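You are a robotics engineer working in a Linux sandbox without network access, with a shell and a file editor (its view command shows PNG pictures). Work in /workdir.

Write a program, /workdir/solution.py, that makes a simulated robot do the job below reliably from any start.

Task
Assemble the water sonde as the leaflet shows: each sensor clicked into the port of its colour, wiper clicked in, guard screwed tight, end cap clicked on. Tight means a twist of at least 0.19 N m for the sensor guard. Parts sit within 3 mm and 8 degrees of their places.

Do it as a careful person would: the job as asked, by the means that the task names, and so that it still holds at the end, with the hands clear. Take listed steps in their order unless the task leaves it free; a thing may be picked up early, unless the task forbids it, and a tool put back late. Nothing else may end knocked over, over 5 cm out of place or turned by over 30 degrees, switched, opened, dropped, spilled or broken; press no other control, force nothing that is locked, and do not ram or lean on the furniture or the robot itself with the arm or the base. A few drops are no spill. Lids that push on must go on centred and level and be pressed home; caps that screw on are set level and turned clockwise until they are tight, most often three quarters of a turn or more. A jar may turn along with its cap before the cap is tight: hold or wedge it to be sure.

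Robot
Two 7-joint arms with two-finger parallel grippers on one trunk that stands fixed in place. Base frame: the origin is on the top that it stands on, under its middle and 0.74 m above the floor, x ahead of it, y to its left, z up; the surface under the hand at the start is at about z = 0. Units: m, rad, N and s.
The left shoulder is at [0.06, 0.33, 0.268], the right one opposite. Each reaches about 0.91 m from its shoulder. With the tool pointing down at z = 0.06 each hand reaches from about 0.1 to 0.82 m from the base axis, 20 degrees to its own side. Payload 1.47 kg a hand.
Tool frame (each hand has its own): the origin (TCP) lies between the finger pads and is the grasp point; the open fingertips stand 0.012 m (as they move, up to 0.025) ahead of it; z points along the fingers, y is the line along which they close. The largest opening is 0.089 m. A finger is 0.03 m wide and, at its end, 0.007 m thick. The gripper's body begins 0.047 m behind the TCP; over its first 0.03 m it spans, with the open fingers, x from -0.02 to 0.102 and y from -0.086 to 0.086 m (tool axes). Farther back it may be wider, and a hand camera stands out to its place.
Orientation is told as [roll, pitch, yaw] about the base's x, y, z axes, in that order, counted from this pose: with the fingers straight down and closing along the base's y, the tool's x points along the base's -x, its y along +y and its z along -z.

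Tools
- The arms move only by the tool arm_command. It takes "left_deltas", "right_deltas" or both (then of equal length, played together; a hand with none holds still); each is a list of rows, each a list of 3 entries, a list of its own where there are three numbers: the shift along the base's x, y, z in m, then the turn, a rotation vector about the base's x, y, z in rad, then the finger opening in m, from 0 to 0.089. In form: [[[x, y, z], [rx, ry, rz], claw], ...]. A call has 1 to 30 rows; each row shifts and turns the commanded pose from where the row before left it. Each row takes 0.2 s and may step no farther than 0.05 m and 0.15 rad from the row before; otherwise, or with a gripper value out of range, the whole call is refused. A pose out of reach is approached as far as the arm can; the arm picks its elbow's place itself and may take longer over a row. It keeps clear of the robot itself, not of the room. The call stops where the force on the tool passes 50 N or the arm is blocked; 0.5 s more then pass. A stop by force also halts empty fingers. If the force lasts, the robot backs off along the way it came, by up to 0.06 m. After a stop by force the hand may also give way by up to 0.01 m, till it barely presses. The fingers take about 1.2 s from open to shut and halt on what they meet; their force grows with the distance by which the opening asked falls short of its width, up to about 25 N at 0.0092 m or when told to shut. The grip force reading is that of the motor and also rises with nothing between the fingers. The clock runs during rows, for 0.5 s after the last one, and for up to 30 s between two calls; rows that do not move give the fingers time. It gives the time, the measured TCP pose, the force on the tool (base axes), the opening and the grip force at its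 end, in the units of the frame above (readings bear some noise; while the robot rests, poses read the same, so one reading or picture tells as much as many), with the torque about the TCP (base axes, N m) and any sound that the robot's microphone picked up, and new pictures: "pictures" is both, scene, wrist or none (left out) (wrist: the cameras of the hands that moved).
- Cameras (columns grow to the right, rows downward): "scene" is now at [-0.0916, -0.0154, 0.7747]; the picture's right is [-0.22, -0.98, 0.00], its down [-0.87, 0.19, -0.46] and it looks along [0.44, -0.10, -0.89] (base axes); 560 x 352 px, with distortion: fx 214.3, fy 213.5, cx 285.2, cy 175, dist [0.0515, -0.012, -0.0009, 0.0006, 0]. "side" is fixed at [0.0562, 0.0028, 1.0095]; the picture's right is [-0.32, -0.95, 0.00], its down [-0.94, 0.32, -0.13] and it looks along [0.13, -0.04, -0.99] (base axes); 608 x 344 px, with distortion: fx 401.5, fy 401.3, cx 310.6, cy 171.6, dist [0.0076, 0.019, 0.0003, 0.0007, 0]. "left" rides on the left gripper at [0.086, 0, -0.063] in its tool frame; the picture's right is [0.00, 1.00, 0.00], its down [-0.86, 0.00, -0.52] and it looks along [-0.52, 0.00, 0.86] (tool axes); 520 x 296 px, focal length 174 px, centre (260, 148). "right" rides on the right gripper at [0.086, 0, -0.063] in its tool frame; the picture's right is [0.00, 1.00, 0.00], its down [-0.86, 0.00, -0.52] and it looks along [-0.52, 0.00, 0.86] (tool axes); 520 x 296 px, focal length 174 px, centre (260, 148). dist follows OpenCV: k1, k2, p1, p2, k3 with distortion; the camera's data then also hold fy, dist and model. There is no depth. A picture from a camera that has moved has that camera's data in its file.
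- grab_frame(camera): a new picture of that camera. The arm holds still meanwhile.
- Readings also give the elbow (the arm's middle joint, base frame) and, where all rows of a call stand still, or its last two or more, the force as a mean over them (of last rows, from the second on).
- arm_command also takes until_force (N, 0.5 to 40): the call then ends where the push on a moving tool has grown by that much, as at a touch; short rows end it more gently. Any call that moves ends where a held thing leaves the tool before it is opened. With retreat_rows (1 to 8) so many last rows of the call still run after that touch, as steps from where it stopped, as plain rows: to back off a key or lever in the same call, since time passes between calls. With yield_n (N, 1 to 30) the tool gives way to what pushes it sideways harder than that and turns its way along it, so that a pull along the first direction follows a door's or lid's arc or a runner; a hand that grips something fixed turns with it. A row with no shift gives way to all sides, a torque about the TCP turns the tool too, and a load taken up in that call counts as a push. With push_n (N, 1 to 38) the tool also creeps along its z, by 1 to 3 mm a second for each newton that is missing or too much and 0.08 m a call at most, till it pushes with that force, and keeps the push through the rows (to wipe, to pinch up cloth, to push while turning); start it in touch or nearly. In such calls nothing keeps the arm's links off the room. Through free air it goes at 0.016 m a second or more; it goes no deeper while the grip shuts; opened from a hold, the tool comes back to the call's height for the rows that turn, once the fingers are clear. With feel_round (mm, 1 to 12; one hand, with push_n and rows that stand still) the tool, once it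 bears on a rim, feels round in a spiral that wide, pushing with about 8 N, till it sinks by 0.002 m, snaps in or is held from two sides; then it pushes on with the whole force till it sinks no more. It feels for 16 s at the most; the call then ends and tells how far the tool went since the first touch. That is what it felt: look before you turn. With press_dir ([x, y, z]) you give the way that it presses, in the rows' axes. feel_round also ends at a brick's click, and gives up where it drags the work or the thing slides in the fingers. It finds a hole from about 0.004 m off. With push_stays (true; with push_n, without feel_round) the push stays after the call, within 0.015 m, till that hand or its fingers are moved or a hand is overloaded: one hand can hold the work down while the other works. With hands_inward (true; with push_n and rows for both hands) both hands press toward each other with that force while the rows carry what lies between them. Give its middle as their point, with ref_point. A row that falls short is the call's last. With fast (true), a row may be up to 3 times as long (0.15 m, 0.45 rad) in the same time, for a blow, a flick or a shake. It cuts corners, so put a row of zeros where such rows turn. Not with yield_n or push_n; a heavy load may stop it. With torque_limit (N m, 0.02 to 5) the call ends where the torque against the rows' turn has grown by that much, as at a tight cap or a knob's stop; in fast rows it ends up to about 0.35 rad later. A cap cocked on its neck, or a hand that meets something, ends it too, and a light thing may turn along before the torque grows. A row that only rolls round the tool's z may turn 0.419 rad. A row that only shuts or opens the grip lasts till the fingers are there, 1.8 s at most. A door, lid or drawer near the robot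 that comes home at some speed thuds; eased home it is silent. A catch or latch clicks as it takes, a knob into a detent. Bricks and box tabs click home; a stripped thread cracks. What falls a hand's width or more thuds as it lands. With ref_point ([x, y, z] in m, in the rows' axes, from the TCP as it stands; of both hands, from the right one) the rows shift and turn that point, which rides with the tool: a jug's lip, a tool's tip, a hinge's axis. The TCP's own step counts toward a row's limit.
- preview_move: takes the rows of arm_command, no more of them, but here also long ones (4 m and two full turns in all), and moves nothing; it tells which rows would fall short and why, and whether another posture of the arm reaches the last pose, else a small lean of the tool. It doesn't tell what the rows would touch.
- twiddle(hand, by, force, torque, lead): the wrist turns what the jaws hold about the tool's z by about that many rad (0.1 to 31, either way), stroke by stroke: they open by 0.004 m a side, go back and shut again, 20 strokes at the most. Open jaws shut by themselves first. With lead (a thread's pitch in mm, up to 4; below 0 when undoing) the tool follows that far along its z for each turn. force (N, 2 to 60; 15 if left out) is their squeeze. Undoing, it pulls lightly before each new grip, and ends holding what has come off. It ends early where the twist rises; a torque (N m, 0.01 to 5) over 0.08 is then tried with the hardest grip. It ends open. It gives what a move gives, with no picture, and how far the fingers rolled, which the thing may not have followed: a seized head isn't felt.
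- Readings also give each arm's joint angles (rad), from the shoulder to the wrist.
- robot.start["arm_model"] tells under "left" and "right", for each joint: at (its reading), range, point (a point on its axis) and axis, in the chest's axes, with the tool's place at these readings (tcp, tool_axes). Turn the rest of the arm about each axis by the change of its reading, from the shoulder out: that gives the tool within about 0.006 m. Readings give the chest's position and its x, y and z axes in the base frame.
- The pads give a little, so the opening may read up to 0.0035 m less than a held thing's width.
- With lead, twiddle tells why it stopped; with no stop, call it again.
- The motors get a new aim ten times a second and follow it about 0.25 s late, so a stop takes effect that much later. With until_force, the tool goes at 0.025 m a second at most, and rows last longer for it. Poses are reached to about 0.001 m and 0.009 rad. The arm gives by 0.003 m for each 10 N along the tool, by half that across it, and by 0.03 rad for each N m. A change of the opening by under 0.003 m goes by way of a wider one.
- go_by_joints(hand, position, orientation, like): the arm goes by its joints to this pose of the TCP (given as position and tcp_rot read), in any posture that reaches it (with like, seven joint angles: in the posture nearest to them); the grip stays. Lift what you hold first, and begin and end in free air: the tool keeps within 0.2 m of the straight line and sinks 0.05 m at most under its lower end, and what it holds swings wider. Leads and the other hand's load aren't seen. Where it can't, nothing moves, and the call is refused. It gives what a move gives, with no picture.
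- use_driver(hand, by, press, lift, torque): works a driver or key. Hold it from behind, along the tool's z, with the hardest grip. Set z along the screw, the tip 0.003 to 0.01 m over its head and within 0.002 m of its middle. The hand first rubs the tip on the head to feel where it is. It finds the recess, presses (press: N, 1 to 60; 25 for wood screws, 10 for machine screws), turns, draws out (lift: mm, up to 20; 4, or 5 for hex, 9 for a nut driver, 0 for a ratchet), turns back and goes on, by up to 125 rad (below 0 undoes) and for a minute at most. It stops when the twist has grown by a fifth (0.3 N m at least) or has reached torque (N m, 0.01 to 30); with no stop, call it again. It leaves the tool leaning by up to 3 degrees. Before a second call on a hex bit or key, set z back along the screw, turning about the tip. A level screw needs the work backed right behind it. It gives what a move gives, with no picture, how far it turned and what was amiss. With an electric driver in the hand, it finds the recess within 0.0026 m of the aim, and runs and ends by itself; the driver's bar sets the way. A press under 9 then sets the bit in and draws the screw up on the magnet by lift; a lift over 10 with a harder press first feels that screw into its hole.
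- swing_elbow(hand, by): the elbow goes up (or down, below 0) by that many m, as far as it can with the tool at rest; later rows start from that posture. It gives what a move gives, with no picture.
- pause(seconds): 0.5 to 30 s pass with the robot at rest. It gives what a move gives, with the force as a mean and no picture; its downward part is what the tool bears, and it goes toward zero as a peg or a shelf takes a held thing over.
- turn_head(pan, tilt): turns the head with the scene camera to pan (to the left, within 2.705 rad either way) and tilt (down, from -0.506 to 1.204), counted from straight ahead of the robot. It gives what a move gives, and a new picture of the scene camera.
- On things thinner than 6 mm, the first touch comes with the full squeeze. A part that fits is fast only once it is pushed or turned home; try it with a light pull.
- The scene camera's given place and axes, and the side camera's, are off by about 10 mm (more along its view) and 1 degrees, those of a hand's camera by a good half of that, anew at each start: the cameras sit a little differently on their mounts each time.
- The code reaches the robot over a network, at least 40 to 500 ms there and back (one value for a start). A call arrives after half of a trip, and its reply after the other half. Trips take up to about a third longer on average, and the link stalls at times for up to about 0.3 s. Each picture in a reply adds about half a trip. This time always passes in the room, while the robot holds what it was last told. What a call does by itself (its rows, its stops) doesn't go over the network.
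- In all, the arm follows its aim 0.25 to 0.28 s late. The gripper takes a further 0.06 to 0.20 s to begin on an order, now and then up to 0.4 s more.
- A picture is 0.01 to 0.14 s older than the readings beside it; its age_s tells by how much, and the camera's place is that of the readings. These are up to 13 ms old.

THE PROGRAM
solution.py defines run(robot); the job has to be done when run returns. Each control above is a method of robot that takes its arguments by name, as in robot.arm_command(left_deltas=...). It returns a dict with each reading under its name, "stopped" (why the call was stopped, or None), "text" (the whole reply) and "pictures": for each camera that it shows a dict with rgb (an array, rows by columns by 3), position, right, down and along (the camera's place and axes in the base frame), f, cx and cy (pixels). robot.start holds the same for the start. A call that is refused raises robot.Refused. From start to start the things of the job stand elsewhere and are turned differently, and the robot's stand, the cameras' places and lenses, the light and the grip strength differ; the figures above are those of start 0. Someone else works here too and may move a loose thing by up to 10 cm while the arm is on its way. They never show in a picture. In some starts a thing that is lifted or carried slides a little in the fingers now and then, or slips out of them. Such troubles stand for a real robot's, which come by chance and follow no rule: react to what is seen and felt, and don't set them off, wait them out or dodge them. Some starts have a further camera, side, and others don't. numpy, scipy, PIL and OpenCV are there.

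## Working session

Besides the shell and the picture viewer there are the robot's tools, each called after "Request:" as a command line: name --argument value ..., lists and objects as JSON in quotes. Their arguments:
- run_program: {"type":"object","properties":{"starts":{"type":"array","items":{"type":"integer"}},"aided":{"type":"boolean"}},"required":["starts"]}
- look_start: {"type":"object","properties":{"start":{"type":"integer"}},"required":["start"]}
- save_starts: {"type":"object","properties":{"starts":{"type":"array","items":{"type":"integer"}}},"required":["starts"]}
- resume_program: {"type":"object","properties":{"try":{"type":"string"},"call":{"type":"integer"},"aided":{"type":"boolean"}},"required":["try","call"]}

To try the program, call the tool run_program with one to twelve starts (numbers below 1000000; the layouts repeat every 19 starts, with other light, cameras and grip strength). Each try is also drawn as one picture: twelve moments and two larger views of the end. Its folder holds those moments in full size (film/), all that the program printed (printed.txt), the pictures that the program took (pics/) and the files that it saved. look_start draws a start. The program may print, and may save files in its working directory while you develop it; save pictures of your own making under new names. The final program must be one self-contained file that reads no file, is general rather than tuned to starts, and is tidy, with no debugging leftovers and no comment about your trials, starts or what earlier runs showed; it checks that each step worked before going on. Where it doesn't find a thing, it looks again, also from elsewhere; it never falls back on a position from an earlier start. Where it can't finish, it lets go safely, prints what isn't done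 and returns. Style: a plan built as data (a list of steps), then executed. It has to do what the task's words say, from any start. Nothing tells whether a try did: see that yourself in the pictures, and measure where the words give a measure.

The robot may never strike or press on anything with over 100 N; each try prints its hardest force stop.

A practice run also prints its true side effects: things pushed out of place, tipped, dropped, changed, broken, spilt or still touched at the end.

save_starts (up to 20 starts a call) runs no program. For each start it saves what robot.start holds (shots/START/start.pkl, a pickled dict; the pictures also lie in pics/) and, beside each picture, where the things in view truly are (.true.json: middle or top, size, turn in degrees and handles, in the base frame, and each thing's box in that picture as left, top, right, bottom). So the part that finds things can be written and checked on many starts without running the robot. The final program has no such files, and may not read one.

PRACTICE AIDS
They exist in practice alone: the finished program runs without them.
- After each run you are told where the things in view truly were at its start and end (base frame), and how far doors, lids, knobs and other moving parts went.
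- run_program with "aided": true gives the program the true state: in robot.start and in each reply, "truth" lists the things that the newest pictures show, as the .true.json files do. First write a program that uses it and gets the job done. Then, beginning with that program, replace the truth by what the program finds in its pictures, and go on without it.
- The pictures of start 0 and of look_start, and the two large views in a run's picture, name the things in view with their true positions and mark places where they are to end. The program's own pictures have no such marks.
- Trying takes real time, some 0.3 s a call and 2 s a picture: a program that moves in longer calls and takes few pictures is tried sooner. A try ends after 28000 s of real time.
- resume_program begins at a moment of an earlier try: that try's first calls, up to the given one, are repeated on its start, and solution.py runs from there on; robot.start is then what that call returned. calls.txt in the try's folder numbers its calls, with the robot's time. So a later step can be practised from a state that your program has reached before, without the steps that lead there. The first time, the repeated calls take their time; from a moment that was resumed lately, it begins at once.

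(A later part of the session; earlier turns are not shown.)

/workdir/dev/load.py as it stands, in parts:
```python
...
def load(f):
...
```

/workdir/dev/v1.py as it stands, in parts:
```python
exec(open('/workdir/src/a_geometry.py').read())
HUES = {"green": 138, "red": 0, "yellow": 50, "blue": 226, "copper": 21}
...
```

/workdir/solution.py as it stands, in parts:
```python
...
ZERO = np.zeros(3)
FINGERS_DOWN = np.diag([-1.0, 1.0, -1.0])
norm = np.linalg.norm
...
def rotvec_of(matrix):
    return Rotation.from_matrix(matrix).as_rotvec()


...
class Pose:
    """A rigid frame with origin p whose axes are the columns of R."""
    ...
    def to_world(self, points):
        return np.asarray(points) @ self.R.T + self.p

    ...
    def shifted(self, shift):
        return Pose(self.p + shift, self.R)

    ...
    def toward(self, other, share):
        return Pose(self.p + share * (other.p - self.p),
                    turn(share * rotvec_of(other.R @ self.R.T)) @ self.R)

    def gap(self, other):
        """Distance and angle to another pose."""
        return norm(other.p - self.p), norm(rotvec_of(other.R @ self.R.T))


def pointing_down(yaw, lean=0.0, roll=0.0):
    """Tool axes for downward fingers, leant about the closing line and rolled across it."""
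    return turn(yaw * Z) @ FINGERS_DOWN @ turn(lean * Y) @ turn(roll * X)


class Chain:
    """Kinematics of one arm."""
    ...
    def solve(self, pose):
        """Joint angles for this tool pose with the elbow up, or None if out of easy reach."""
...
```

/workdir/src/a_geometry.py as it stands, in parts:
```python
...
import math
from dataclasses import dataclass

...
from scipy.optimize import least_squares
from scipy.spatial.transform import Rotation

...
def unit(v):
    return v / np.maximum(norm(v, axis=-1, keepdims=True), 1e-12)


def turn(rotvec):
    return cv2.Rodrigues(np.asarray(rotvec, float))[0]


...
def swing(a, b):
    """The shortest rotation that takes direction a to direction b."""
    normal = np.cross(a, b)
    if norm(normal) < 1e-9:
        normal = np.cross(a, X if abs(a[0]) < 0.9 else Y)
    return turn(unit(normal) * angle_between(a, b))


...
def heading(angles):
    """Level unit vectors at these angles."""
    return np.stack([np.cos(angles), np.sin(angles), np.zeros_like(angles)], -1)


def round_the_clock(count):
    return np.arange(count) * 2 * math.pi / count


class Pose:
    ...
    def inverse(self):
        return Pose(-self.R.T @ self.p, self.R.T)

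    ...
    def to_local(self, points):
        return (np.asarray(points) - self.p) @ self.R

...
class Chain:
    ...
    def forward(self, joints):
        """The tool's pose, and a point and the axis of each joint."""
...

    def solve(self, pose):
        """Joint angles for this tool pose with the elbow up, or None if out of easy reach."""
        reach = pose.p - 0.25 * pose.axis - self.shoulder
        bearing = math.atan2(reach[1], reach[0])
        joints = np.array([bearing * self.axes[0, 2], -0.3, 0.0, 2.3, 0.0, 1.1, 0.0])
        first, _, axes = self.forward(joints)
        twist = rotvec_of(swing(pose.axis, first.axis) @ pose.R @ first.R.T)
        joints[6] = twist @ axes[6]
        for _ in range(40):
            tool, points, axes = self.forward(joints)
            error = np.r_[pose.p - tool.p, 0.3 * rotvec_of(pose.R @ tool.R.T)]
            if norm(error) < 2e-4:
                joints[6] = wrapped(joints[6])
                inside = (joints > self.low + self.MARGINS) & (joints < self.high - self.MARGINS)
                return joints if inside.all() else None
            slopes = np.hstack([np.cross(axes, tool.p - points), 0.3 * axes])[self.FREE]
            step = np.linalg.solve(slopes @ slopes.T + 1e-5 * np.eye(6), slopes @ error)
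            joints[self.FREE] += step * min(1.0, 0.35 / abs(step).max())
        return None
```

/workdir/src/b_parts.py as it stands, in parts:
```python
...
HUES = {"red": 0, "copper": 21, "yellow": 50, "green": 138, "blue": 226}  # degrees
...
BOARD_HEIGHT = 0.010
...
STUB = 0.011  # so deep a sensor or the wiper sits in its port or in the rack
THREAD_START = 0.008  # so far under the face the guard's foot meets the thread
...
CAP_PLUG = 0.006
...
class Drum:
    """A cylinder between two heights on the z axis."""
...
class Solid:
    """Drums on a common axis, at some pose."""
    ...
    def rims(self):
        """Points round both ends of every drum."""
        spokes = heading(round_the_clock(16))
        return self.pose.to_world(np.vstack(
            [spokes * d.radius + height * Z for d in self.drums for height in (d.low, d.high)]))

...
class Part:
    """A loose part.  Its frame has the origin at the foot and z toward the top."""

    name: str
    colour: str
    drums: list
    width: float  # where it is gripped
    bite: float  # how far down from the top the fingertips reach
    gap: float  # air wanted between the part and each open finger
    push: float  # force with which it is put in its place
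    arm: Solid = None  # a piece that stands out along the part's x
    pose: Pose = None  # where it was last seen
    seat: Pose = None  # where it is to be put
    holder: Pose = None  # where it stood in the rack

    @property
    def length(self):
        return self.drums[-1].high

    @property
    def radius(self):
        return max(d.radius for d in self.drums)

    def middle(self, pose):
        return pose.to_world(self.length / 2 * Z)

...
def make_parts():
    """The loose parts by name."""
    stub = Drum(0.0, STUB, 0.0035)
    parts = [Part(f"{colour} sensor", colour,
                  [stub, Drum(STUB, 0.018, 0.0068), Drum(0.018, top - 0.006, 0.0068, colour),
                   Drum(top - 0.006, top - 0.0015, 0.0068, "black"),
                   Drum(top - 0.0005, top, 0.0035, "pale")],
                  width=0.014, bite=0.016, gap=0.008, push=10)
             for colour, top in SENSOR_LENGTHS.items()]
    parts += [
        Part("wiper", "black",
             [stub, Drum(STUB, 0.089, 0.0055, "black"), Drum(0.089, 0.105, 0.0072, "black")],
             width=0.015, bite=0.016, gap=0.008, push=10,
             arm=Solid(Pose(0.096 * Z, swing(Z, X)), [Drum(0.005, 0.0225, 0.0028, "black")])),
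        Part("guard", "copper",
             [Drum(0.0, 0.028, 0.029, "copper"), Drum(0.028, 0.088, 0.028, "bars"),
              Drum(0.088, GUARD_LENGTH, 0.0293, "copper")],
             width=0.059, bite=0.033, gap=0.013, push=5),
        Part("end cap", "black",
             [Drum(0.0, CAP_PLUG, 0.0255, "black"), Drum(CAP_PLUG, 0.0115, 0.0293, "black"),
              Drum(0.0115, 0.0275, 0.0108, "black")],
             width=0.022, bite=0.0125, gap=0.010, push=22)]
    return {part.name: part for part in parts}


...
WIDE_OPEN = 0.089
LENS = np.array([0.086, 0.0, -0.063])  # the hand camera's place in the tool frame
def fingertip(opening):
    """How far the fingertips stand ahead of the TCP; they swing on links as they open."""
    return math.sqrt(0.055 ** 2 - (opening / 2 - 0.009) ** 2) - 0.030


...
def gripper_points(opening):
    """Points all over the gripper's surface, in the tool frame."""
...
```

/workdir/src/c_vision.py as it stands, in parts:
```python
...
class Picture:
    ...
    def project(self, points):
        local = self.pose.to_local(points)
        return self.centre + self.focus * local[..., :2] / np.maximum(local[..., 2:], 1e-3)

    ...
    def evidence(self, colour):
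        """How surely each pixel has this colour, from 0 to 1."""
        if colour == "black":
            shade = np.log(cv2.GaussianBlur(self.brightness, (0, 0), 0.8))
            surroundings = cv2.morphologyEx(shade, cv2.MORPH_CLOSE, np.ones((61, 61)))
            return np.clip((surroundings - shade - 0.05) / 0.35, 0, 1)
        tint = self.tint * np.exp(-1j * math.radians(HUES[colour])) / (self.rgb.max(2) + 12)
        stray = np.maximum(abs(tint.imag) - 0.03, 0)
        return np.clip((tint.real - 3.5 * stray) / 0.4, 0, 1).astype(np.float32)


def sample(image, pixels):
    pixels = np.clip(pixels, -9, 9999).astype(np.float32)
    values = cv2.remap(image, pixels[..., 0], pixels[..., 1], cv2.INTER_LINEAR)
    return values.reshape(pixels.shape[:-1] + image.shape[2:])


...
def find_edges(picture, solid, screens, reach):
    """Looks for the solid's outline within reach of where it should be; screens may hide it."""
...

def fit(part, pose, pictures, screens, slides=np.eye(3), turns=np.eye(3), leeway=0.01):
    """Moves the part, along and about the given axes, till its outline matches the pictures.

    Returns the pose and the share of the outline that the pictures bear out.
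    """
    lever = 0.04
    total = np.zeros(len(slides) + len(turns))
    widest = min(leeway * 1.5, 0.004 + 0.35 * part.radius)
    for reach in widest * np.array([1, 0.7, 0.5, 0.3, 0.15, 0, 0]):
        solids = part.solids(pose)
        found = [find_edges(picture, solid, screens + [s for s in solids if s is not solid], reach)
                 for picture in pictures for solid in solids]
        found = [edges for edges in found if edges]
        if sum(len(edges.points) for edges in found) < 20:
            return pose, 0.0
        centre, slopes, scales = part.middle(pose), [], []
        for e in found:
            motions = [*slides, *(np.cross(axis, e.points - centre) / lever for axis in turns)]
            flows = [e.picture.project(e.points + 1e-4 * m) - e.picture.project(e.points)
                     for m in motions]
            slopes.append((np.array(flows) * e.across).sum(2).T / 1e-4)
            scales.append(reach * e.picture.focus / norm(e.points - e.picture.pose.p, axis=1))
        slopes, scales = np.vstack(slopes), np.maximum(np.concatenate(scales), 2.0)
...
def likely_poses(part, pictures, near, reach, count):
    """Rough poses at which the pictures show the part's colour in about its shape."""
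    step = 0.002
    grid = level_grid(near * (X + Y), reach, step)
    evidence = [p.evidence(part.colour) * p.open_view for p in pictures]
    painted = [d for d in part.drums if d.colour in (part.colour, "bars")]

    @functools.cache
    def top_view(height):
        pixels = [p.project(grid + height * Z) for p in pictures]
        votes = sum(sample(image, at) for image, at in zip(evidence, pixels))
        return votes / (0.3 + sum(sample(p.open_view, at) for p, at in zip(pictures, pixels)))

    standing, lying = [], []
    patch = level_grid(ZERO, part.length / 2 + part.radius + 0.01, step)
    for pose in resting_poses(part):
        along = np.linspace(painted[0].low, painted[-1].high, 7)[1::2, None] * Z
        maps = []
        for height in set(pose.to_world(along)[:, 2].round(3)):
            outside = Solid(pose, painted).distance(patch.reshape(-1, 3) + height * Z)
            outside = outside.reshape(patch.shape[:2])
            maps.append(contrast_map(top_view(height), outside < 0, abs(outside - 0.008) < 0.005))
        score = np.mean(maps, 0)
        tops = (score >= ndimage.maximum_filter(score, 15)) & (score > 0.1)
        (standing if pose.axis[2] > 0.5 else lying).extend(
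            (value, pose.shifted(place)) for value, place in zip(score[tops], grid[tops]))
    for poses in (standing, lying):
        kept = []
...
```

```bash
cd /workdir && cat > src/d_hand.py <<'E'


# ---------------------------------------------------------------------------- moving

class Hitch(Exception):
    """A step did not go as meant; it may be tried again."""


class Hand:
    """One arm with its gripper and camera."""

    def __init__(self, robot, side):
        self.robot, self.side = robot, side
        self.chain = Chain(robot.start, side)
        self.reply = robot.start
        self.bias = ZERO  # added to its readings, so that both hands agree on places
        self.camera_error = Pose()
        self.aim = self.pose  # the commanded pose, from which rows are counted
        self.claw = WIDE_OPEN
        self.load = None  # the part in its fingers
        self.hold = None  # that part's pose in the tool frame
        self.outward = Y * np.sign(self.chain.shoulder[1])
        self.home = Pose(0.36 * X + 0.40 * self.outward + 0.30 * Z, pointing_down(math.pi))

    def reading(self, name):
        return np.array(self.reply[f"{self.side}_{name}"])

    @property
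    def pose(self):
        axes = Rotation.from_euler("xyz", self.reading("tcp_rot")).as_matrix() @ FINGERS_DOWN
        return Pose(self.reading("position") + self.bias, axes)

    @property
    def load_pose(self):
        return self.pose @ self.hold

    @property
    def clicked(self):
        return any(word in str(self.reply.get("heard")) for word in ("snap", "click"))

    def grips(self, part):
        return abs(self.reading("opening") - part.width) < 0.004

    def rows(self, poses):
        """Rows that lead from the commanded pose through these poses, each with its end pose."""
        rows, last = [], self.aim
        for pose in poses:
            distance, angle = last.gap(pose)
            count = max(1, math.ceil(distance / 0.045), math.ceil(angle / 0.14))
            shift, spin = (pose.p - last.p) / count, rotvec_of(pose.R @ last.R.T) / count
            rows += [([shift.tolist(), spin.tolist(), self.claw], last.toward(pose, k / count))
                     for k in range(1, count + 1)]
            last = pose
        return rows

    def play(self, poses, **options):
        """Moves through the poses.  Returns whether a touch or a torque ended the move early."""
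        rows = self.rows(poses + poses[-1:])
        for first in range(0, len(rows), 30):
            deltas, ends = zip(*rows[first:first + 30])
            self.reply = self.robot.arm_command(**{f"{self.side}_deltas": list(deltas)}, **options)
            stop = self.reply["stopped"] or ""
            short = any("out of reach" in key for key in self.reply)
            if "row's line" in stop:
                line = [a.toward(b, share) for a, b in zip((self.aim, *ends), ends)
                        for share in np.linspace(0, 1, 60)]
                self.aim = line[norm([pose.p for pose in line] - self.pose.p, axis=1).argmin()]
            else:
                self.aim = self.pose if stop or short else ends[-1]
            if self.load and ("left the tool" in stop or not self.grips(self.load)):
                raise Hitch(f"the {self.load.name} slipped out of the fingers")
            if short or (stop and "asked" not in stop):
                raise Hitch(f"the {self.side} hand fell short: {stop or 'out of reach'}")
            if stop:
                return True
        return False

    def set_claw(self, opening):
        self.claw = round(min(opening, WIDE_OPEN), 4)
        self.play([self.aim])

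    def settle(self, pose, tolerance=0.0006):
        """Goes to a pose nearby and corrects what the readings show to be amiss."""
        for gain in (1, 0.8, 0.7, 0.6, 0.5):
            distance, angle = self.pose.gap(pose)
            if distance < tolerance and angle < 10 * tolerance:
                return
            closer = self.pose.toward(pose, gain)
            self.play([Pose(self.aim.p + closer.p - self.pose.p,
                            closer.R @ self.pose.R.T @ self.aim.R)])

    def go_by_joints(self, pose):
        """Goes to a pose in free air and there takes the posture with the elbow up."""
        self.reply = self.robot.go_by_joints(
            hand=self.side, position=(pose.p - self.bias).tolist(),
            orientation=Rotation.from_matrix(pose.R @ FINGERS_DOWN).as_euler("xyz").tolist(),
            like=self.chain.solve(pose).tolist())
        self.aim = self.pose if self.reply["stopped"] else pose
E
cat > dev/exp1.py <<'E'


def run(robot):
    np.set_printoptions(precision=1,suppress=True,linewidth=200,sign=' ')
    L,R=Hand(robot,'left'),Hand(robot,'right')
    for h in sorted((L,R),key=lambda h:-abs(h.pose.p[1])): h.go_by_joints(h.home)
    T=Pose([0.30,0.0,0.29],pointing_down(math.pi/2))
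    def e(): 
        return ((L.pose.to_world(0.08*Z)-L.aim.to_world(0.08*Z))*1e3)
    log=[]
    def rec(tag): log.append((tag,L.aim.p,L.aim.R,L.pose.p,L.pose.R,L.reading('joint angles')))
    rng=np.random.default_rng(0)
    for i in range(8):
        L.play([T.shifted(rng.normal(0,0.03,3)*[1,1,0.3]),T]); rec('arrive')
        if i<3:
            L.play([T]); rec('still')
            L.reply=robot.pause(seconds=1); rec('pause')
    for i in range(25):
        L.play([L.aim.shifted(-0.002*Z)]); rec('down2')
    for i in range(15):
        L.play([L.aim.shifted(-0.002*Z)],until_force=10); rec('guard2')
    for i in range(12):
        L.play([L.aim.shifted(0.0005*X)]); rec('x+')
    for i in range(12):
        L.play([L.aim.shifted(-0.0005*X)]); rec('x-')
    for i in range(12):
        L.play([L.aim.shifted(0.0005*Y)]); rec('y+')
    for i in range(12):
        L.play([L.aim.shifted(-0.0005*Y)]); rec('y-')
    import pickle; pickle.dump(log,open('log.pkl','wb'))
    L.play([T])
    try: L.play([Pose([0.30,-0.33,0.30],T.R)])
    except Hitch as h: print(h, L.reply['text'][-700:], L.pose.p*1e3)
    L.reply=robot.arm_command(left_deltas=[[[0,0.04,0],[0,0,0],0.089]]); print(L.pose.p*1e3)
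E
cat src/*.py dev/exp1.py > solution.py
```

```text
(no output)
```

Request:
run_program --starts '[8,4]' --aided true

```text
start 8: the program ran to its end; ended at 118 s after 107 calls; force stops 0; side effects: none; picture: runs/011_start8/film.png
truly, at the start (base frame, m): oxygen sensor middle [0.302, 0.288, 0.058], turned -90.0 degrees; turbidity sensor middle [0.302, 0.212, 0.055], turned -90.0 degrees; acidity sensor middle [0.302, 0.326, 0.052], turned -90.0 degrees; salinity sensor middle [0.302, 0.174, 0.049], turned -90.0 degrees; wiper middle [0.302, 0.243, 0.068], turned -90.0 degrees; sensor guard middle [0.219, 0.212, 0.069], turned 139.0 degrees; end cap middle [0.398, -0.121, 0.024], turned 166.0 degrees; sonde body middle [0.302, 0.055, 0.059], turned -90.0 degrees; sonde kit board middle [0.357, 0.055, 0.013], turned -90.0 degrees; sonde leaflet middle [0.627, 0.055, 0.133], turned -90.0 degrees
truly, at the end (base frame, m): oxygen sensor middle [0.302, 0.288, 0.058], turned -90.0 degrees; turbidity sensor middle [0.302, 0.212, 0.055], turned -90.0 degrees; acidity sensor middle [0.302, 0.326, 0.052], turned -90.0 degrees; salinity sensor middle [0.302, 0.174, 0.049], turned -90.0 degrees; wiper middle [0.302, 0.243, 0.068], turned -90.0 degrees; sensor guard middle [0.219, 0.212, 0.069], turned 139.0 degrees; end cap middle [0.398, -0.121, 0.024], turned 166.0 degrees; sonde body middle [0.302, 0.055, 0.059], turned -90.0 degrees; sonde kit board middle [0.357, 0.055, 0.013], turned -90.0 degrees
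the left hand fell short: out of reach , 0.562, 0.552, -0.44, 1.717, -0.262]
left_elbow: [0.1724, 0.0965, 0.4162]
left hand out of reach, approached as far as the arm can: row 8 (row 8: the arm is stretched; short by 0.042 m and 0.0 rad)
right_position: [0.3611, -0.4081, 0.3027]
right_tcp_rot: [-0.052, -0.007, -3.122]
right_force: [4.6, -23.0, 3.3]
right_moment: [1.94, 0.55, 1.04]
right_opening: 0.0889
right_grip_force: 0.2
right_joint angles: [-0.216, -0.56, -0.056, 2.334, 0.019, 1.388, -0.286]
right_elbow: [-0.0479, -0.3085, 0.5444]
left joints allow a turn about the tool's z of: [2.793, -0.175]
chest position: [-0.0001, 0.0001, 0.268]
chest axes: [[1.0, 0.0, 0.0], [0.0, 1.0, 0.0], [0.0, 0.0, 1.0]]
head pan, tilt: [0.34, 1.061] [ 304.9 -292.   298. ]
[ 301.2 -247.4  297.8]

start 4: the program ran to its end; ended at 133 s after 107 calls; force stops 0; side effects: none; picture: runs/011_start4/film.png
truly, at the start (base frame, m): oxygen sensor middle [0.252, 0.288, 0.058], turned -90.0 degrees; turbidity sensor middle [0.252, 0.212, 0.055], turned -90.0 degrees; acidity sensor middle [0.252, 0.326, 0.052], turned -90.0 degrees; salinity sensor middle [0.252, 0.174, 0.049], turned -90.0 degrees; wiper middle [0.252, 0.243, 0.068], turned -90.0 degrees; sensor guard middle [0.186, 0.171, 0.069], turned -2.0 degrees; end cap middle [0.242, -0.268, 0.021], turned -111.0 degrees; sonde leaflet middle [0.576, 0.036, 0.133], turned -91.0 degrees; sonde body middle [0.252, 0.055, 0.059], turned -90.0 degrees; sonde kit board middle [0.307, 0.055, 0.013], turned -90.0 degrees
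truly, at the end (base frame, m): oxygen sensor middle [0.252, 0.288, 0.058], turned -90.0 degrees; turbidity sensor middle [0.252, 0.212, 0.055], turned -90.0 degrees; acidity sensor middle [0.252, 0.326, 0.052], turned -90.0 degrees; salinity sensor middle [0.252, 0.174, 0.049], turned -90.0 degrees; wiper middle [0.252, 0.243, 0.068], turned -90.0 degrees; sensor guard middle [0.186, 0.171, 0.069], turned -2.0 degrees; end cap middle [0.242, -0.268, 0.021], turned -111.0 degrees; sonde body middle [0.252, 0.055, 0.059], turned -90.0 degrees; sonde kit board middle [0.307, 0.055, 0.013], turned -90.0 degrees; sonde leaflet middle [0.576, 0.036, 0.133], turned -91.0 degrees
the left hand fell short: out of reach 65, -0.426, 1.723, -0.257]
left_elbow: [0.1699, 0.095, 0.4127]
left hand out of reach, approached as far as the arm can: row 7 (row 7: the arm would meet the other arm; short by 0.004 m and 0.0 rad)
right_position: [0.3609, -0.4073, 0.3023]
right_tcp_rot: [-0.042, 0.002, -3.127]
right_force: [4.7, -20.4, 3.5]
right_moment: [1.85, 0.49, 1.0]
right_opening: 0.0885
right_grip_force: 0.1
right_joint angles: [-0.232, -0.571, -0.038, 2.346, 0.019, 1.377, -0.281]
right_elbow: [-0.053, -0.3049, 0.5427]
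left joints allow a turn about the tool's z of: [2.793, -3.316]
chest position: [0.0001, 0.0002, 0.2678]
chest axes: [[1.0, 0.0, 0.0], [0.0, 1.0, 0.0], [0.0, 0.0, 1.0]]
head pan, tilt: [-0.007, 1.154] [ 302.1 -289.2  299. ]
[ 297.5 -246.   300.5]
```

```bash
cd /workdir
cat > dev/t6.py <<'E'
import pickle,numpy as np,itertools
for s in(8,4):
    log=pickle.load(open(f'/workdir/runs/011_start{s}/log.pkl','rb')); print(s)
    G={}
    for t,ap,aR,p,R,q in log: G.setdefault('arrive' if t in('still','pause') else t,[]).append((p+0.08*R[:,2]-ap-0.08*aR[:,2])*1e3)
    for t,v in G.items():
        v=np.array(v)
        for k in range(3 if t[0] in 'adg' else 2): print(' ',t,'xyz'[k],' '.join('%.1f'%a for a in v[:,k]))
E
python dev/t6.py
```

```text
8
  arrive x -1.9 -1.7 -1.7 -1.4 -1.6 -1.6 0.5 0.6 0.6 1.0 2.1 1.2 0.2 -1.1
  arrive y -1.4 -1.1 -1.2 -0.7 -0.8 -0.8 -3.3 -3.2 -3.2 -0.5 -0.8 0.9 -0.3 2.3
  arrive z -0.5 -0.5 -0.5 1.3 1.3 1.3 1.0 0.9 0.9 2.4 0.2 0.9 -2.9 -2.2
  down2 x -1.7 -1.5 -1.3 -1.1 -1.1 -2.0 -0.6 -0.8 -1.1 -0.9 -0.7 -0.8 -0.7 -0.7 -0.7 0.4 0.2 -0.8 -0.4 -0.4 -0.6 -0.4 0.6 -0.1 -0.1
  down2 y 0.8 0.8 0.8 -0.3 -0.1 -0.4 -0.9 -0.8 0.3 0.2 0.1 -0.1 0.1 0.1 -0.0 0.4 1.1 0.6 -0.5 -0.3 0.6 0.4 1.0 -0.7 -0.4
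  down2 z -1.3 -1.5 -0.8 -0.8 -0.8 -0.4 -0.9 0.1 -1.0 -0.4 -0.7 -0.7 -0.9 -1.1 -1.3 -1.2 -0.4 -0.9 0.0 -0.4 0.3 0.2 -1.0 -1.0 -1.0
  guard2 x -0.1 -0.4 -0.3 -1.0 -1.0 -1.1 -1.1 -0.0 -1.1 -1.0 -0.0 -0.0 -0.0 -0.7 -0.4
  guard2 y -0.1 -0.2 0.2 -0.9 -0.1 -0.1 -0.2 0.1 -0.2 -0.4 -0.0 -0.0 0.4 -0.4 -0.5
  guard2 z -0.5 -0.4 -0.9 0.1 -0.5 -0.5 -0.5 -0.7 0.6 -0.7 0.2 0.1 0.0 -0.7 -0.8
  x+ x 0.2 -0.4 0.5 0.8 0.2 0.8 0.2 -0.3 0.3 1.3 0.7 0.2
  x+ y -0.0 -0.1 -0.8 -0.5 -0.5 -0.1 -0.1 -0.1 0.2 -0.5 -0.5 -0.5
  x- x 0.7 -0.0 0.7 -0.4 0.1 -0.1 -0.8 -1.3 -0.7 -0.2 0.3 0.8
  x- y -0.5 -0.8 -0.7 -0.3 -0.3 -0.3 -0.7 -0.2 -0.2 -0.2 -0.2 -0.2
  y+ x 0.3 0.4 -0.0 -0.6 -0.0 -0.0 -0.0 0.7 0.6 0.6 0.4 0.4
  y+ y 0.1 -0.8 -0.1 -0.3 0.8 0.2 -0.3 0.3 -0.2 -0.7 -0.3 -0.9
  y- x 0.4 0.4 0.1 0.2 0.6 -0.1 -0.0 -0.0 -0.6 -0.5 -0.5 -0.3
  y- y -0.4 0.1 -0.0 0.6 0.2 -0.7 -0.1 0.4 -0.4 0.2 0.5 -0.0
4
  arrive x -0.3 -0.4 -0.4 0.4 0.3 0.3 -1.1 -1.0 -1.0 0.3 0.1 2.0 -0.3 -0.1
  arrive y -0.8 -0.8 -0.8 -0.0 -0.1 -0.1 0.9 1.0 1.0 -2.3 -2.0 -0.1 0.8 -0.7
  arrive z -0.4 -0.6 -0.6 -2.6 -2.7 -2.7 0.7 0.5 0.6 1.1 1.7 -0.4 -0.9 -0.4
  down2 x -0.1 -1.5 0.0 -0.2 -1.1 -1.0 -0.1 -0.2 -0.1 -1.0 0.0 -0.7 -0.5 -0.5 -0.6 -0.3 -0.5 -0.2 -0.2 -0.2 -0.2 -1.4 -1.2 -1.1 -1.0
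  down2 y -0.4 -0.5 -0.6 -0.7 -0.7 -0.5 -0.4 -0.1 -0.3 -0.3 -0.0 -0.6 -0.3 -0.5 -0.5 -0.4 -0.7 -0.6 -0.9 -0.9 -0.7 -0.6 -0.8 0.4 0.2
  down2 z 0.1 0.1 -0.9 -1.0 0.1 -0.2 -0.7 -0.7 0.1 -0.4 -0.9 -1.5 -0.9 -0.9 -1.0 -1.3 -0.1 -0.4 -0.8 -0.8 -1.0 -1.2 -1.1 -1.0 -1.1
  guard2 x -1.2 -1.3 0.1 0.0 0.2 0.2 0.2 -0.7 -0.6 0.2 0.2 0.4 -0.8 -0.5 -0.5
  guard2 y -0.6 -0.8 -0.9 -1.1 -1.1 -0.9 -0.5 -0.5 -0.7 -0.6 -0.7 -0.5 -0.5 -0.6 -0.4
  guard2 z -1.2 -1.5 -0.3 -1.6 -0.7 -0.2 -0.6 -0.9 -0.8 -1.3 -0.9 -1.5 -0.7 -0.7 -0.7
  x+ x -1.0 -0.4 -1.0 -1.5 -1.2 -0.4 -0.9 -0.3 -0.9 -1.4 -1.1 -0.6
  x+ y -0.4 -0.7 -0.7 -0.7 -1.5 -0.3 -0.4 -1.2 -1.2 -1.2 -0.4 -1.7
  x- x -1.2 -0.7 -0.2 -0.8 -0.3 -0.6 0.0 0.5 -0.1 0.5 0.6 -0.1
  x- y -0.5 -0.5 -0.5 -0.3 -0.3 -0.5 -0.5 -0.5 -0.3 -0.3 -0.0 0.2
  y+ x -0.1 -1.1 -1.1 -1.1 -0.9 0.1 -0.1 -1.2 -1.1 0.0 -0.1 0.1
  y+ y -0.4 0.2 -0.4 -0.9 -0.3 -0.9 -0.6 -1.0 -1.4 -0.5 -1.1 -0.4
  y- x 0.1 0.1 1.0 1.0 1.0 0.1 0.2 0.2 0.1 0.1 -0.8 -0.8
  y- y -0.0 -0.5 -1.0 -0.5 -0.9 -0.6 -0.0 -0.3 -0.1 0.4 -0.0 0.5
```

```bash
cd /workdir
python - <<'E'
s=open('src/d_hand.py').read()
a=s.index('    def settle('); b=s.index('    def go_by_joints')
s=s[:a]+'''    def lower_to(self, pose):
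        """Comes down gently on a pose, less the offset that the readings show on the way.

        Returns whether it got there without touching anything.
        """
        offset = ZERO
        for height, stride, share in ((0.022, 0.005, 0), (0.010, CREEP, 1), (0.006, CREEP, 1 / 2),
                                      (0.003, CREEP, 1 / 3), (0.0, CREEP, 0)):
            if self.play([pose.shifted(height * Z - offset)], stride, until_force=TOUCH):
                return False
            offset = offset + share * (self.pose.p - self.aim.p - offset)
        return True

    def rise(self, height):
        self.play([self.aim.shifted(height * Z)], 2 * CREEP)

'''+s[b:]
s=s.replace('def rows(self, poses):','def rows(self, poses, stride):').replace('distance / 0.045','distance / stride - 0.01').replace('def play(self, poses, **options):','def play(self, poses, stride=0.04, **options):').replace('self.rows(poses + poses[-1:])','self.rows(poses + poses[-1:], stride)')
s=s.replace('''moving

class Hitch''','''moving

CREEP = 0.002  # per row; the arm is at its most exact in such short steps
TOUCH = 4.0


class Hitch''')
s=s.replace('''    def rows(self''','''    def underside(self, pose):
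        """Height of the lowest point of the gripper and its load at this pose."""
        solids = self.load.solids(pose @ self.hold) if self.load else []
        points = [pose.to_world(gripper_points(self.claw))] + [solid.rims() for solid in solids]
        return np.vstack(points)[:, 2].min()

    def facing(self, place):
        """The yaw at which the wrist is untwisted over this place."""
        back = self.chain.shoulder - place
        return math.atan2(back[1], back[0])

    def rows(self''')
open('src/d_hand.py','w').write(s)

s=open('src/c_vision.py').read()
s=s.replace('''            return np.clip((surroundings - shade - 0.05) / 0.35, 0, 1)
''','''            grey = np.clip(2 - 7 * abs(self.tint) / (self.brightness + 12), 0, 1)
            return np.clip((surroundings - shade - 0.05) / 0.35, 0, 1) * grey
''')
s+='''

def topness(part, pose, pictures):
    """How much the end of a sensor or the guard that this pose calls its top looks like it.

    A sensor has a black cap there, and the guard a knurl.
    """
    marks = []
    for picture in pictures:
        eye = pose.to_local(picture.pose.p)
        spokes = heading(math.atan2(eye[1], eye[0]) + np.linspace(-0.8, 0.8, 120))
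        knurled = part.colour == "copper"
        depths = np.linspace(0.008, 0.022, 15) if knurled else np.linspace(0.002, 0.005, 4)
        pixels = picture.project(
            pose.to_world(spokes * part.radius + (part.length - depths)[:, None, None] * Z))
        shade = np.log(sample(picture.brightness, pixels) + 1).mean(0)
        ripple = ndimage.gaussian_filter1d(shade, 1.5) - ndimage.gaussian_filter1d(shade, 4)
        hidden = sample(picture.open_view, pixels).min() < 0.5
        marks.append(np.nan if hidden else np.log(np.median(abs(ripple)) + 0.002) if knurled
                     else -shade.mean())
    return np.array(marks)


def match(part, rough, pictures, screens):
    """Fits the part from a rough pose that may be the wrong way round; returns pose and support."""
    def upended(pose):
        return pose @ Pose(part.length * Z, turn(math.pi * X))

    if part.arm:
        bare = replace(part, arm=None)
        starts = [rough] if rough.axis[2] > 0.5 else [rough, upended(rough)]
        shafts = [fit(bare, start, pictures, screens)[0] for start in starts]
        turned = [shaft @ Pose(ZERO, turn(spin * Z))
                  for shaft in shafts for spin in round_the_clock(24)]
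        return fit(part, max(turned, key=lambda pose: support(part, pose, pictures, screens)),
                   pictures, screens, leeway=0.002)
    pose, share = fit(part, rough, pictures, screens)
    if part.colour in HUES and abs(pose.axis[2]) < 0.7:
        if np.nansum(topness(part, upended(pose), pictures) - topness(part, pose, pictures)) > 0:
            return fit(part, upended(pose), pictures, screens)
    return pose, share
'''
s=s.replace('''def fit(part, pose''','''def part_edges(part, pose, pictures, screens, reach):
    solids = part.solids(pose)
    found = [find_edges(picture, solid, screens + [s for s in solids if s is not solid], reach)
             for picture in pictures for solid in solids]
    found = [edges for edges in found if edges]
    return found if sum(len(edges.points) for edges in found) >= 20 else []


def support(part, pose, pictures, screens):
    """The share of the part's outline at this pose that the pictures bear out."""
    found = part_edges(part, pose, pictures, screens, 0)
    return np.concatenate([e.weights * np.exp(-e.offsets ** 2) for e in found] or [[0]]).mean()


def fit(part, pose''')
a=s.index('        solids = part.solids(pose)\n        found = [find_edges(picture, solid, screens + [s for s in solids if s is not solid], reach)\n                 for'); b=s.index('            return pose, 0.0')
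s=s[:a]+'        found = part_edges(part, pose, pictures, screens, reach)\n        if not found:\n'+s[b:]
s=s.replace('''        return pose @ Pose(part.length * Z, turn(math.pi * X))''','''        return pose @ Pose((part.painted[0].low + part.painted[-1].high) * Z, turn(math.pi * X))''')
s=s.replace('''    painted = [d for d in part.drums if d.colour in (part.colour, "bars")]
''','').replace('painted[0].low, painted[-1].high','part.painted[0].low, part.painted[-1].high').replace('Solid(pose, painted)','Solid(pose, part.painted)')
open('src/c_vision.py','w').write(s)
s=open('src/b_parts.py').read()
s=s.replace('''    def middle(self''','''    @property
    def painted(self):
        return [d for d in self.drums if d.colour in (self.colour, "bars")]

    def middle(self''')
s=s.replace('''    push: float  # force with which it is put in its place
''','''    push: float  # force with which it is put in its place
    plunge: float  # how deep it goes into its place
''').replace('gap=0.008, push=10','gap=0.008, push=10, plunge=STUB').replace('push=5)','push=6, plunge=THREAD_START)').replace('push=22)','push=22, plunge=CAP_PLUG)').replace('bite=0.016','bite=0.015')
s=s.replace('''    holder: Pose = None  # where it stood in the rack
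''','''    holder: Pose = None  # where it stood in the rack
    seated: bool = False
''')
open('src/b_parts.py','w').write(s)
s=open('src/a_geometry.py').read()
s=s.replace('import dataclass','import dataclass, replace').replace('from scipy.spatial.transform','from scipy.spatial.distance import cdist\nfrom scipy.spatial.transform')
open('src/a_geometry.py','w').write(s)
E
cat > src/e_bench.py <<'E'


# ---------------------------------------------------------------------------- planning

HEADROOM = 0.145  # higher than any loose part stands
LINK_RADIUS = 0.055


class Bench:
    """What is known to be on the table, and the hand poses that keep clear of it."""

    def __init__(self, hands):
        self.hands = hands
        self.parts = make_parts()
        self.face = None  # pose of the face with the ports
        self.fixtures = [Solid(Pose(), [Drum(0.0, 0.16, 0.105), Drum(0.16, 0.85, 0.08)])]
        self.fixtures += [Solid(Pose(hand.chain.shoulder * (X + Y)), [Drum(0.0, 0.32, 0.066)])
                          for hand in hands]

    def other(self, hand):
        return next(h for h in self.hands if h is not hand)

    def solids(self, but=None):
        known = [part for part in self.parts.values() if part.pose and part is not but]
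        return self.fixtures + [solid for part in known for solid in part.solids(part.pose)]

    def ceiling(self):
        """A height at which the way is free all over the table."""
        tops = [part.pose.p[2] + part.length for part in self.parts.values() if part.seated]
        return max([HEADROOM] + [top + 0.014 for top in tops])

    def aloft(self, hand, pose):
        return pose.shifted(max(0.0, self.ceiling() - hand.underside(pose)) * Z)

    def room(self, points, but=None):
        """The least distance from the points to any known thing or the bounds of the work space.

        Those bounds leave out the leaflet, which leans back from behind the board.
        """
        ahead, aside, _ = (points - self.face.p).T
        leaflet = np.maximum(0.58 * points[:, 2] - 0.81 * (ahead - 0.22), abs(aside) - 0.24)
        bounds = min(leaflet.min(), 0.42 - ahead.max(), 0.68 - abs(aside).max())
        return min(bounds, *(solid.distance(points).min() for solid in self.solids(but)))

    def strain(self, hand, pose):
        """How awkward the pose is for the arm; infinite if out of reach or without room for it."""
        joints = hand.chain.solve(pose)
        if joints is None or joints[5] < 0.3:
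            return math.inf
        links = hand.chain.links(joints)
        if min(self.room(links), links[:, 2].min() - BOARD_HEIGHT) < LINK_RADIUS + 0.01:
            return math.inf
        return 0.3 * joints[6] ** 2 + 0.3 * joints[4] ** 2 + norm(pose.p - hand.chain.shoulder)

    def apart(self, hand, pose):
        """The air between this hand at the pose and the other one as it stands."""
        def balls(arm, tool, joints):
            gripper, links = tool.to_world(gripper_points(arm.claw)[::5]), arm.chain.links(joints)
            return np.vstack([gripper, links]), np.r_[0 * gripper[:, 0], 0 * links[:, 0] + LINK_RADIUS]

        other = self.other(hand)
        mine, my_radii = balls(hand, pose, hand.chain.solve(pose))
        theirs, their_radii = balls(other, other.pose, other.reading("joint angles"))
        return (cdist(mine, theirs) - my_radii[:, None] - their_radii).min()

    def viewpoint(self, hand, place, twist, at, leans=(0.0, -0.3, -0.5, 0.3), roll=0.0):
        """A free pose over the loose parts from which the place lies about at `at` from the tool."""
        for extra, lean in itertools.product((0.0, 0.03, 0.06, 0.1), leans):
            axes = pointing_down(hand.facing(place) + twist, lean, roll)
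            pose = Pose(place - axes @ at, axes)
            pose = pose.shifted((max(0.0, HEADROOM - hand.underside(pose)) + extra) * Z)
            if (self.room(pose.to_world(gripper_points(WIDE_OPEN))) > 0.015
                    and self.strain(hand, pose) + self.strain(hand, self.aloft(hand, pose)) < math.inf):
                return pose
        return None

    def lookout(self, watcher, place):
        """A pose from which to see what the other hand holds at this place, from its side."""
        closing_line = self.other(watcher).pose.R[:, 1]
        options = []
        for distance, yaw in itertools.product((0.15, 0.19, 0.24), round_the_clock(18)):
            axes = pointing_down(yaw, 0.35)
            pose = self.aloft(watcher, Pose(place + distance * axes @ unit(LENS), axes))
            cost = self.strain(watcher, pose) + 10 * distance - 4 * abs(heading(yaw) @ closing_line)
            options.append((cost, pose))
        options.sort(key=lambda option: option[0])
        return next((pose for cost, pose in options
                     if cost < math.inf and self.apart(watcher, pose) > 0.05), None)

    def grips(self, part, lean):
        """Tool poses all round the part that take it by its top, leant by so much from its axis."""
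        pose, shut = part.pose, gripper_points(part.width)
        standing = pose.axis[2] > 0.7
        past = min(0.015, 0.75 * part.width / 2)
        pivot = pose.to_world((part.length - part.bite + past) * Z)
        if standing:
            frame = pose.R if part.arm else swing(Z, pose.axis) @ self.face.R
            up, level = pose.axis, pivot @ pose.axis - past
        else:
            across = unit(np.cross(Z, pose.axis))
            frame = np.column_stack([np.cross(across, pose.axis), across, pose.axis])
            up, level = Z, pivot[2] - part.width / 2 + 0.0015
        for spin in round_the_clock(24 if standing and not part.arm else 2):
            axes = frame @ pointing_down(spin, lean)
            tool = Pose(pivot + (past - fingertip(part.width)) * axes[:, 2], axes)
            yield tool.shifted(max(0.0, level - (tool.to_world(shut) @ up).min()) * up)

    def cost(self, hand, part, tool, opening, needed):
        """How hard it is to bring the gripper down to this pose and open it so far."""
        points = tool.to_world(np.vstack([gripper_points(part.width), gripper_points(opening)]))
        room = self.room(points, but=part)
        if room < needed or points[:, 2].min() < 0 or tool.axis[2] > 0.3:
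            return math.inf
        over = tool.shifted(max(0.0, self.ceiling() + part.length - tool.p[2]) * Z)
        cramped = math.exp(-room / 0.003) + 0.3 * math.exp(-room / 0.012)
        return self.strain(hand, tool) + self.strain(hand, over) + 8 * cramped

    def placing(self, hand, part, hold, goal):
        """The best tool pose that has the held part at the goal, and its cost."""
        spins = [0.0] if part.arm and goal is part.seat else round_the_clock(24)
        back = hold.inverse()
        straight = 0.0 if part.arm else math.atan2(back.R[1, 1], back.R[0, 1])
        tools = [goal @ Pose(ZERO, turn((spin - straight) * Z)) @ back for spin in spins]
        costs = [self.cost(hand, part, tool, part.loose, 0.0005) for tool in tools]
        return tools[np.argmin(costs)], min(costs)

    def transfer(self, part, goal):
        """The hand and the grip with which the part can be brought to the goal, or None."""
        leans = (0.0, 0.2, 0.4, 0.6) if part.pose.axis[2] > 0.7 else (0.8, 1.0, 1.2, 1.4, math.pi / 2)
        for size in leans:
            options = []
            for hand, lean in itertools.product(self.hands, {size, -size}):
                grips = [(self.cost(hand, part, grip, part.wide, 0.002), grip)
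                         for grip in self.grips(part, lean)]
                grips = sorted((g for g in grips if g[0] < math.inf), key=lambda g: g[0])
                for cost, grip in grips if part.arm else grips[:1]:
                    cost += self.placing(hand, part, grip.inverse() @ part.pose, goal)[1]
                    options.append((cost, hand, grip))
            cost, *choice = min(options, key=lambda option: option[0], default=[math.inf])
            if cost < math.inf:
                return choice
        return None

    def rests(self, part):
        """Free places in easy reach at which the part can be set down, upright ones first."""
        spots = [self.face.p * (X + Y) + np.array([ahead, aside, BOARD_HEIGHT])
                 for ahead in (0.11, 0.02) for aside in (-0.17, -0.24, 0.17, 0.24)]
        spots = [spot for spot in spots if self.room(spot[None], but=part) > 0.07]
        spots.sort(key=lambda spot: norm(spot - part.pose.p))
        upright = [part.holder] if part.holder else [Pose(spot) for spot in spots]
        lying = [Pose(spot + part.radius * Z - part.length / 2 * axis, swing(Z, axis))
                 for spot in spots for axis in (X, -X)]
        return upright + lying if part.length > 2 * part.radius else upright
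E
python - <<'E'
s=open('/workdir/src/b_parts.py').read()
s=s.replace('''    @property
    def painted(self''','''    @property
    def wide(self):
        """The opening with which the fingers come down round it."""
        return self.width + 2 * self.gap

    @property
    def loose(self):
        """The opening with which they leave it."""
        return self.width + self.gap

    @property
    def painted(self''')
open('/workdir/src/b_parts.py','w').write(s)
s=open('/workdir/src/a_geometry.py').read()
s=s.replace('''    def solve(self, pose):''','''    def links(self, joints):
        """Points along the arm, from the elbow to the back of the gripper."""
        tool, points, _ = self.forward(joints)
        corners = [points[3], points[5], points[6], tool.to_world(-0.15 * Z)]
        return np.vstack([np.linspace(a, b, 7) for a, b in itertools.pairwise(corners)])

    def solve(self, pose):''')
open('/workdir/src/a_geometry.py','w').write(s)
E
cat > dev/t7.py <<'E'
exec(open('/workdir/dev/load.py').read())
st=pickle.load(open('/workdir/shots/0/start.pkl','rb'))
c=Chain(st,'left'); q=c.solve(Pose([0.4,0.33,0.2],pointing_down(math.pi))); print(q); print(c.forward(q)[1]*1e3); print(len(gripper_points(0.03)))
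print(pointing_down(0,0.35)@unit(LENS))
E
python dev/t7.py
```

```text
[ 0.   -0.41  0.    2.53  0.    1.03 -0.  ]
[[ 59.87 329.92 268.  ]
 [ 59.87 329.92 268.  ]
 [-57.47 329.86 536.5 ]
 [ -9.32 329.84 557.54]
 [323.98 330.01 446.79]
 [323.98 330.01 446.79]
 [399.98 330.06 349.79]]
3530
[-0.56  0.    0.83]
```

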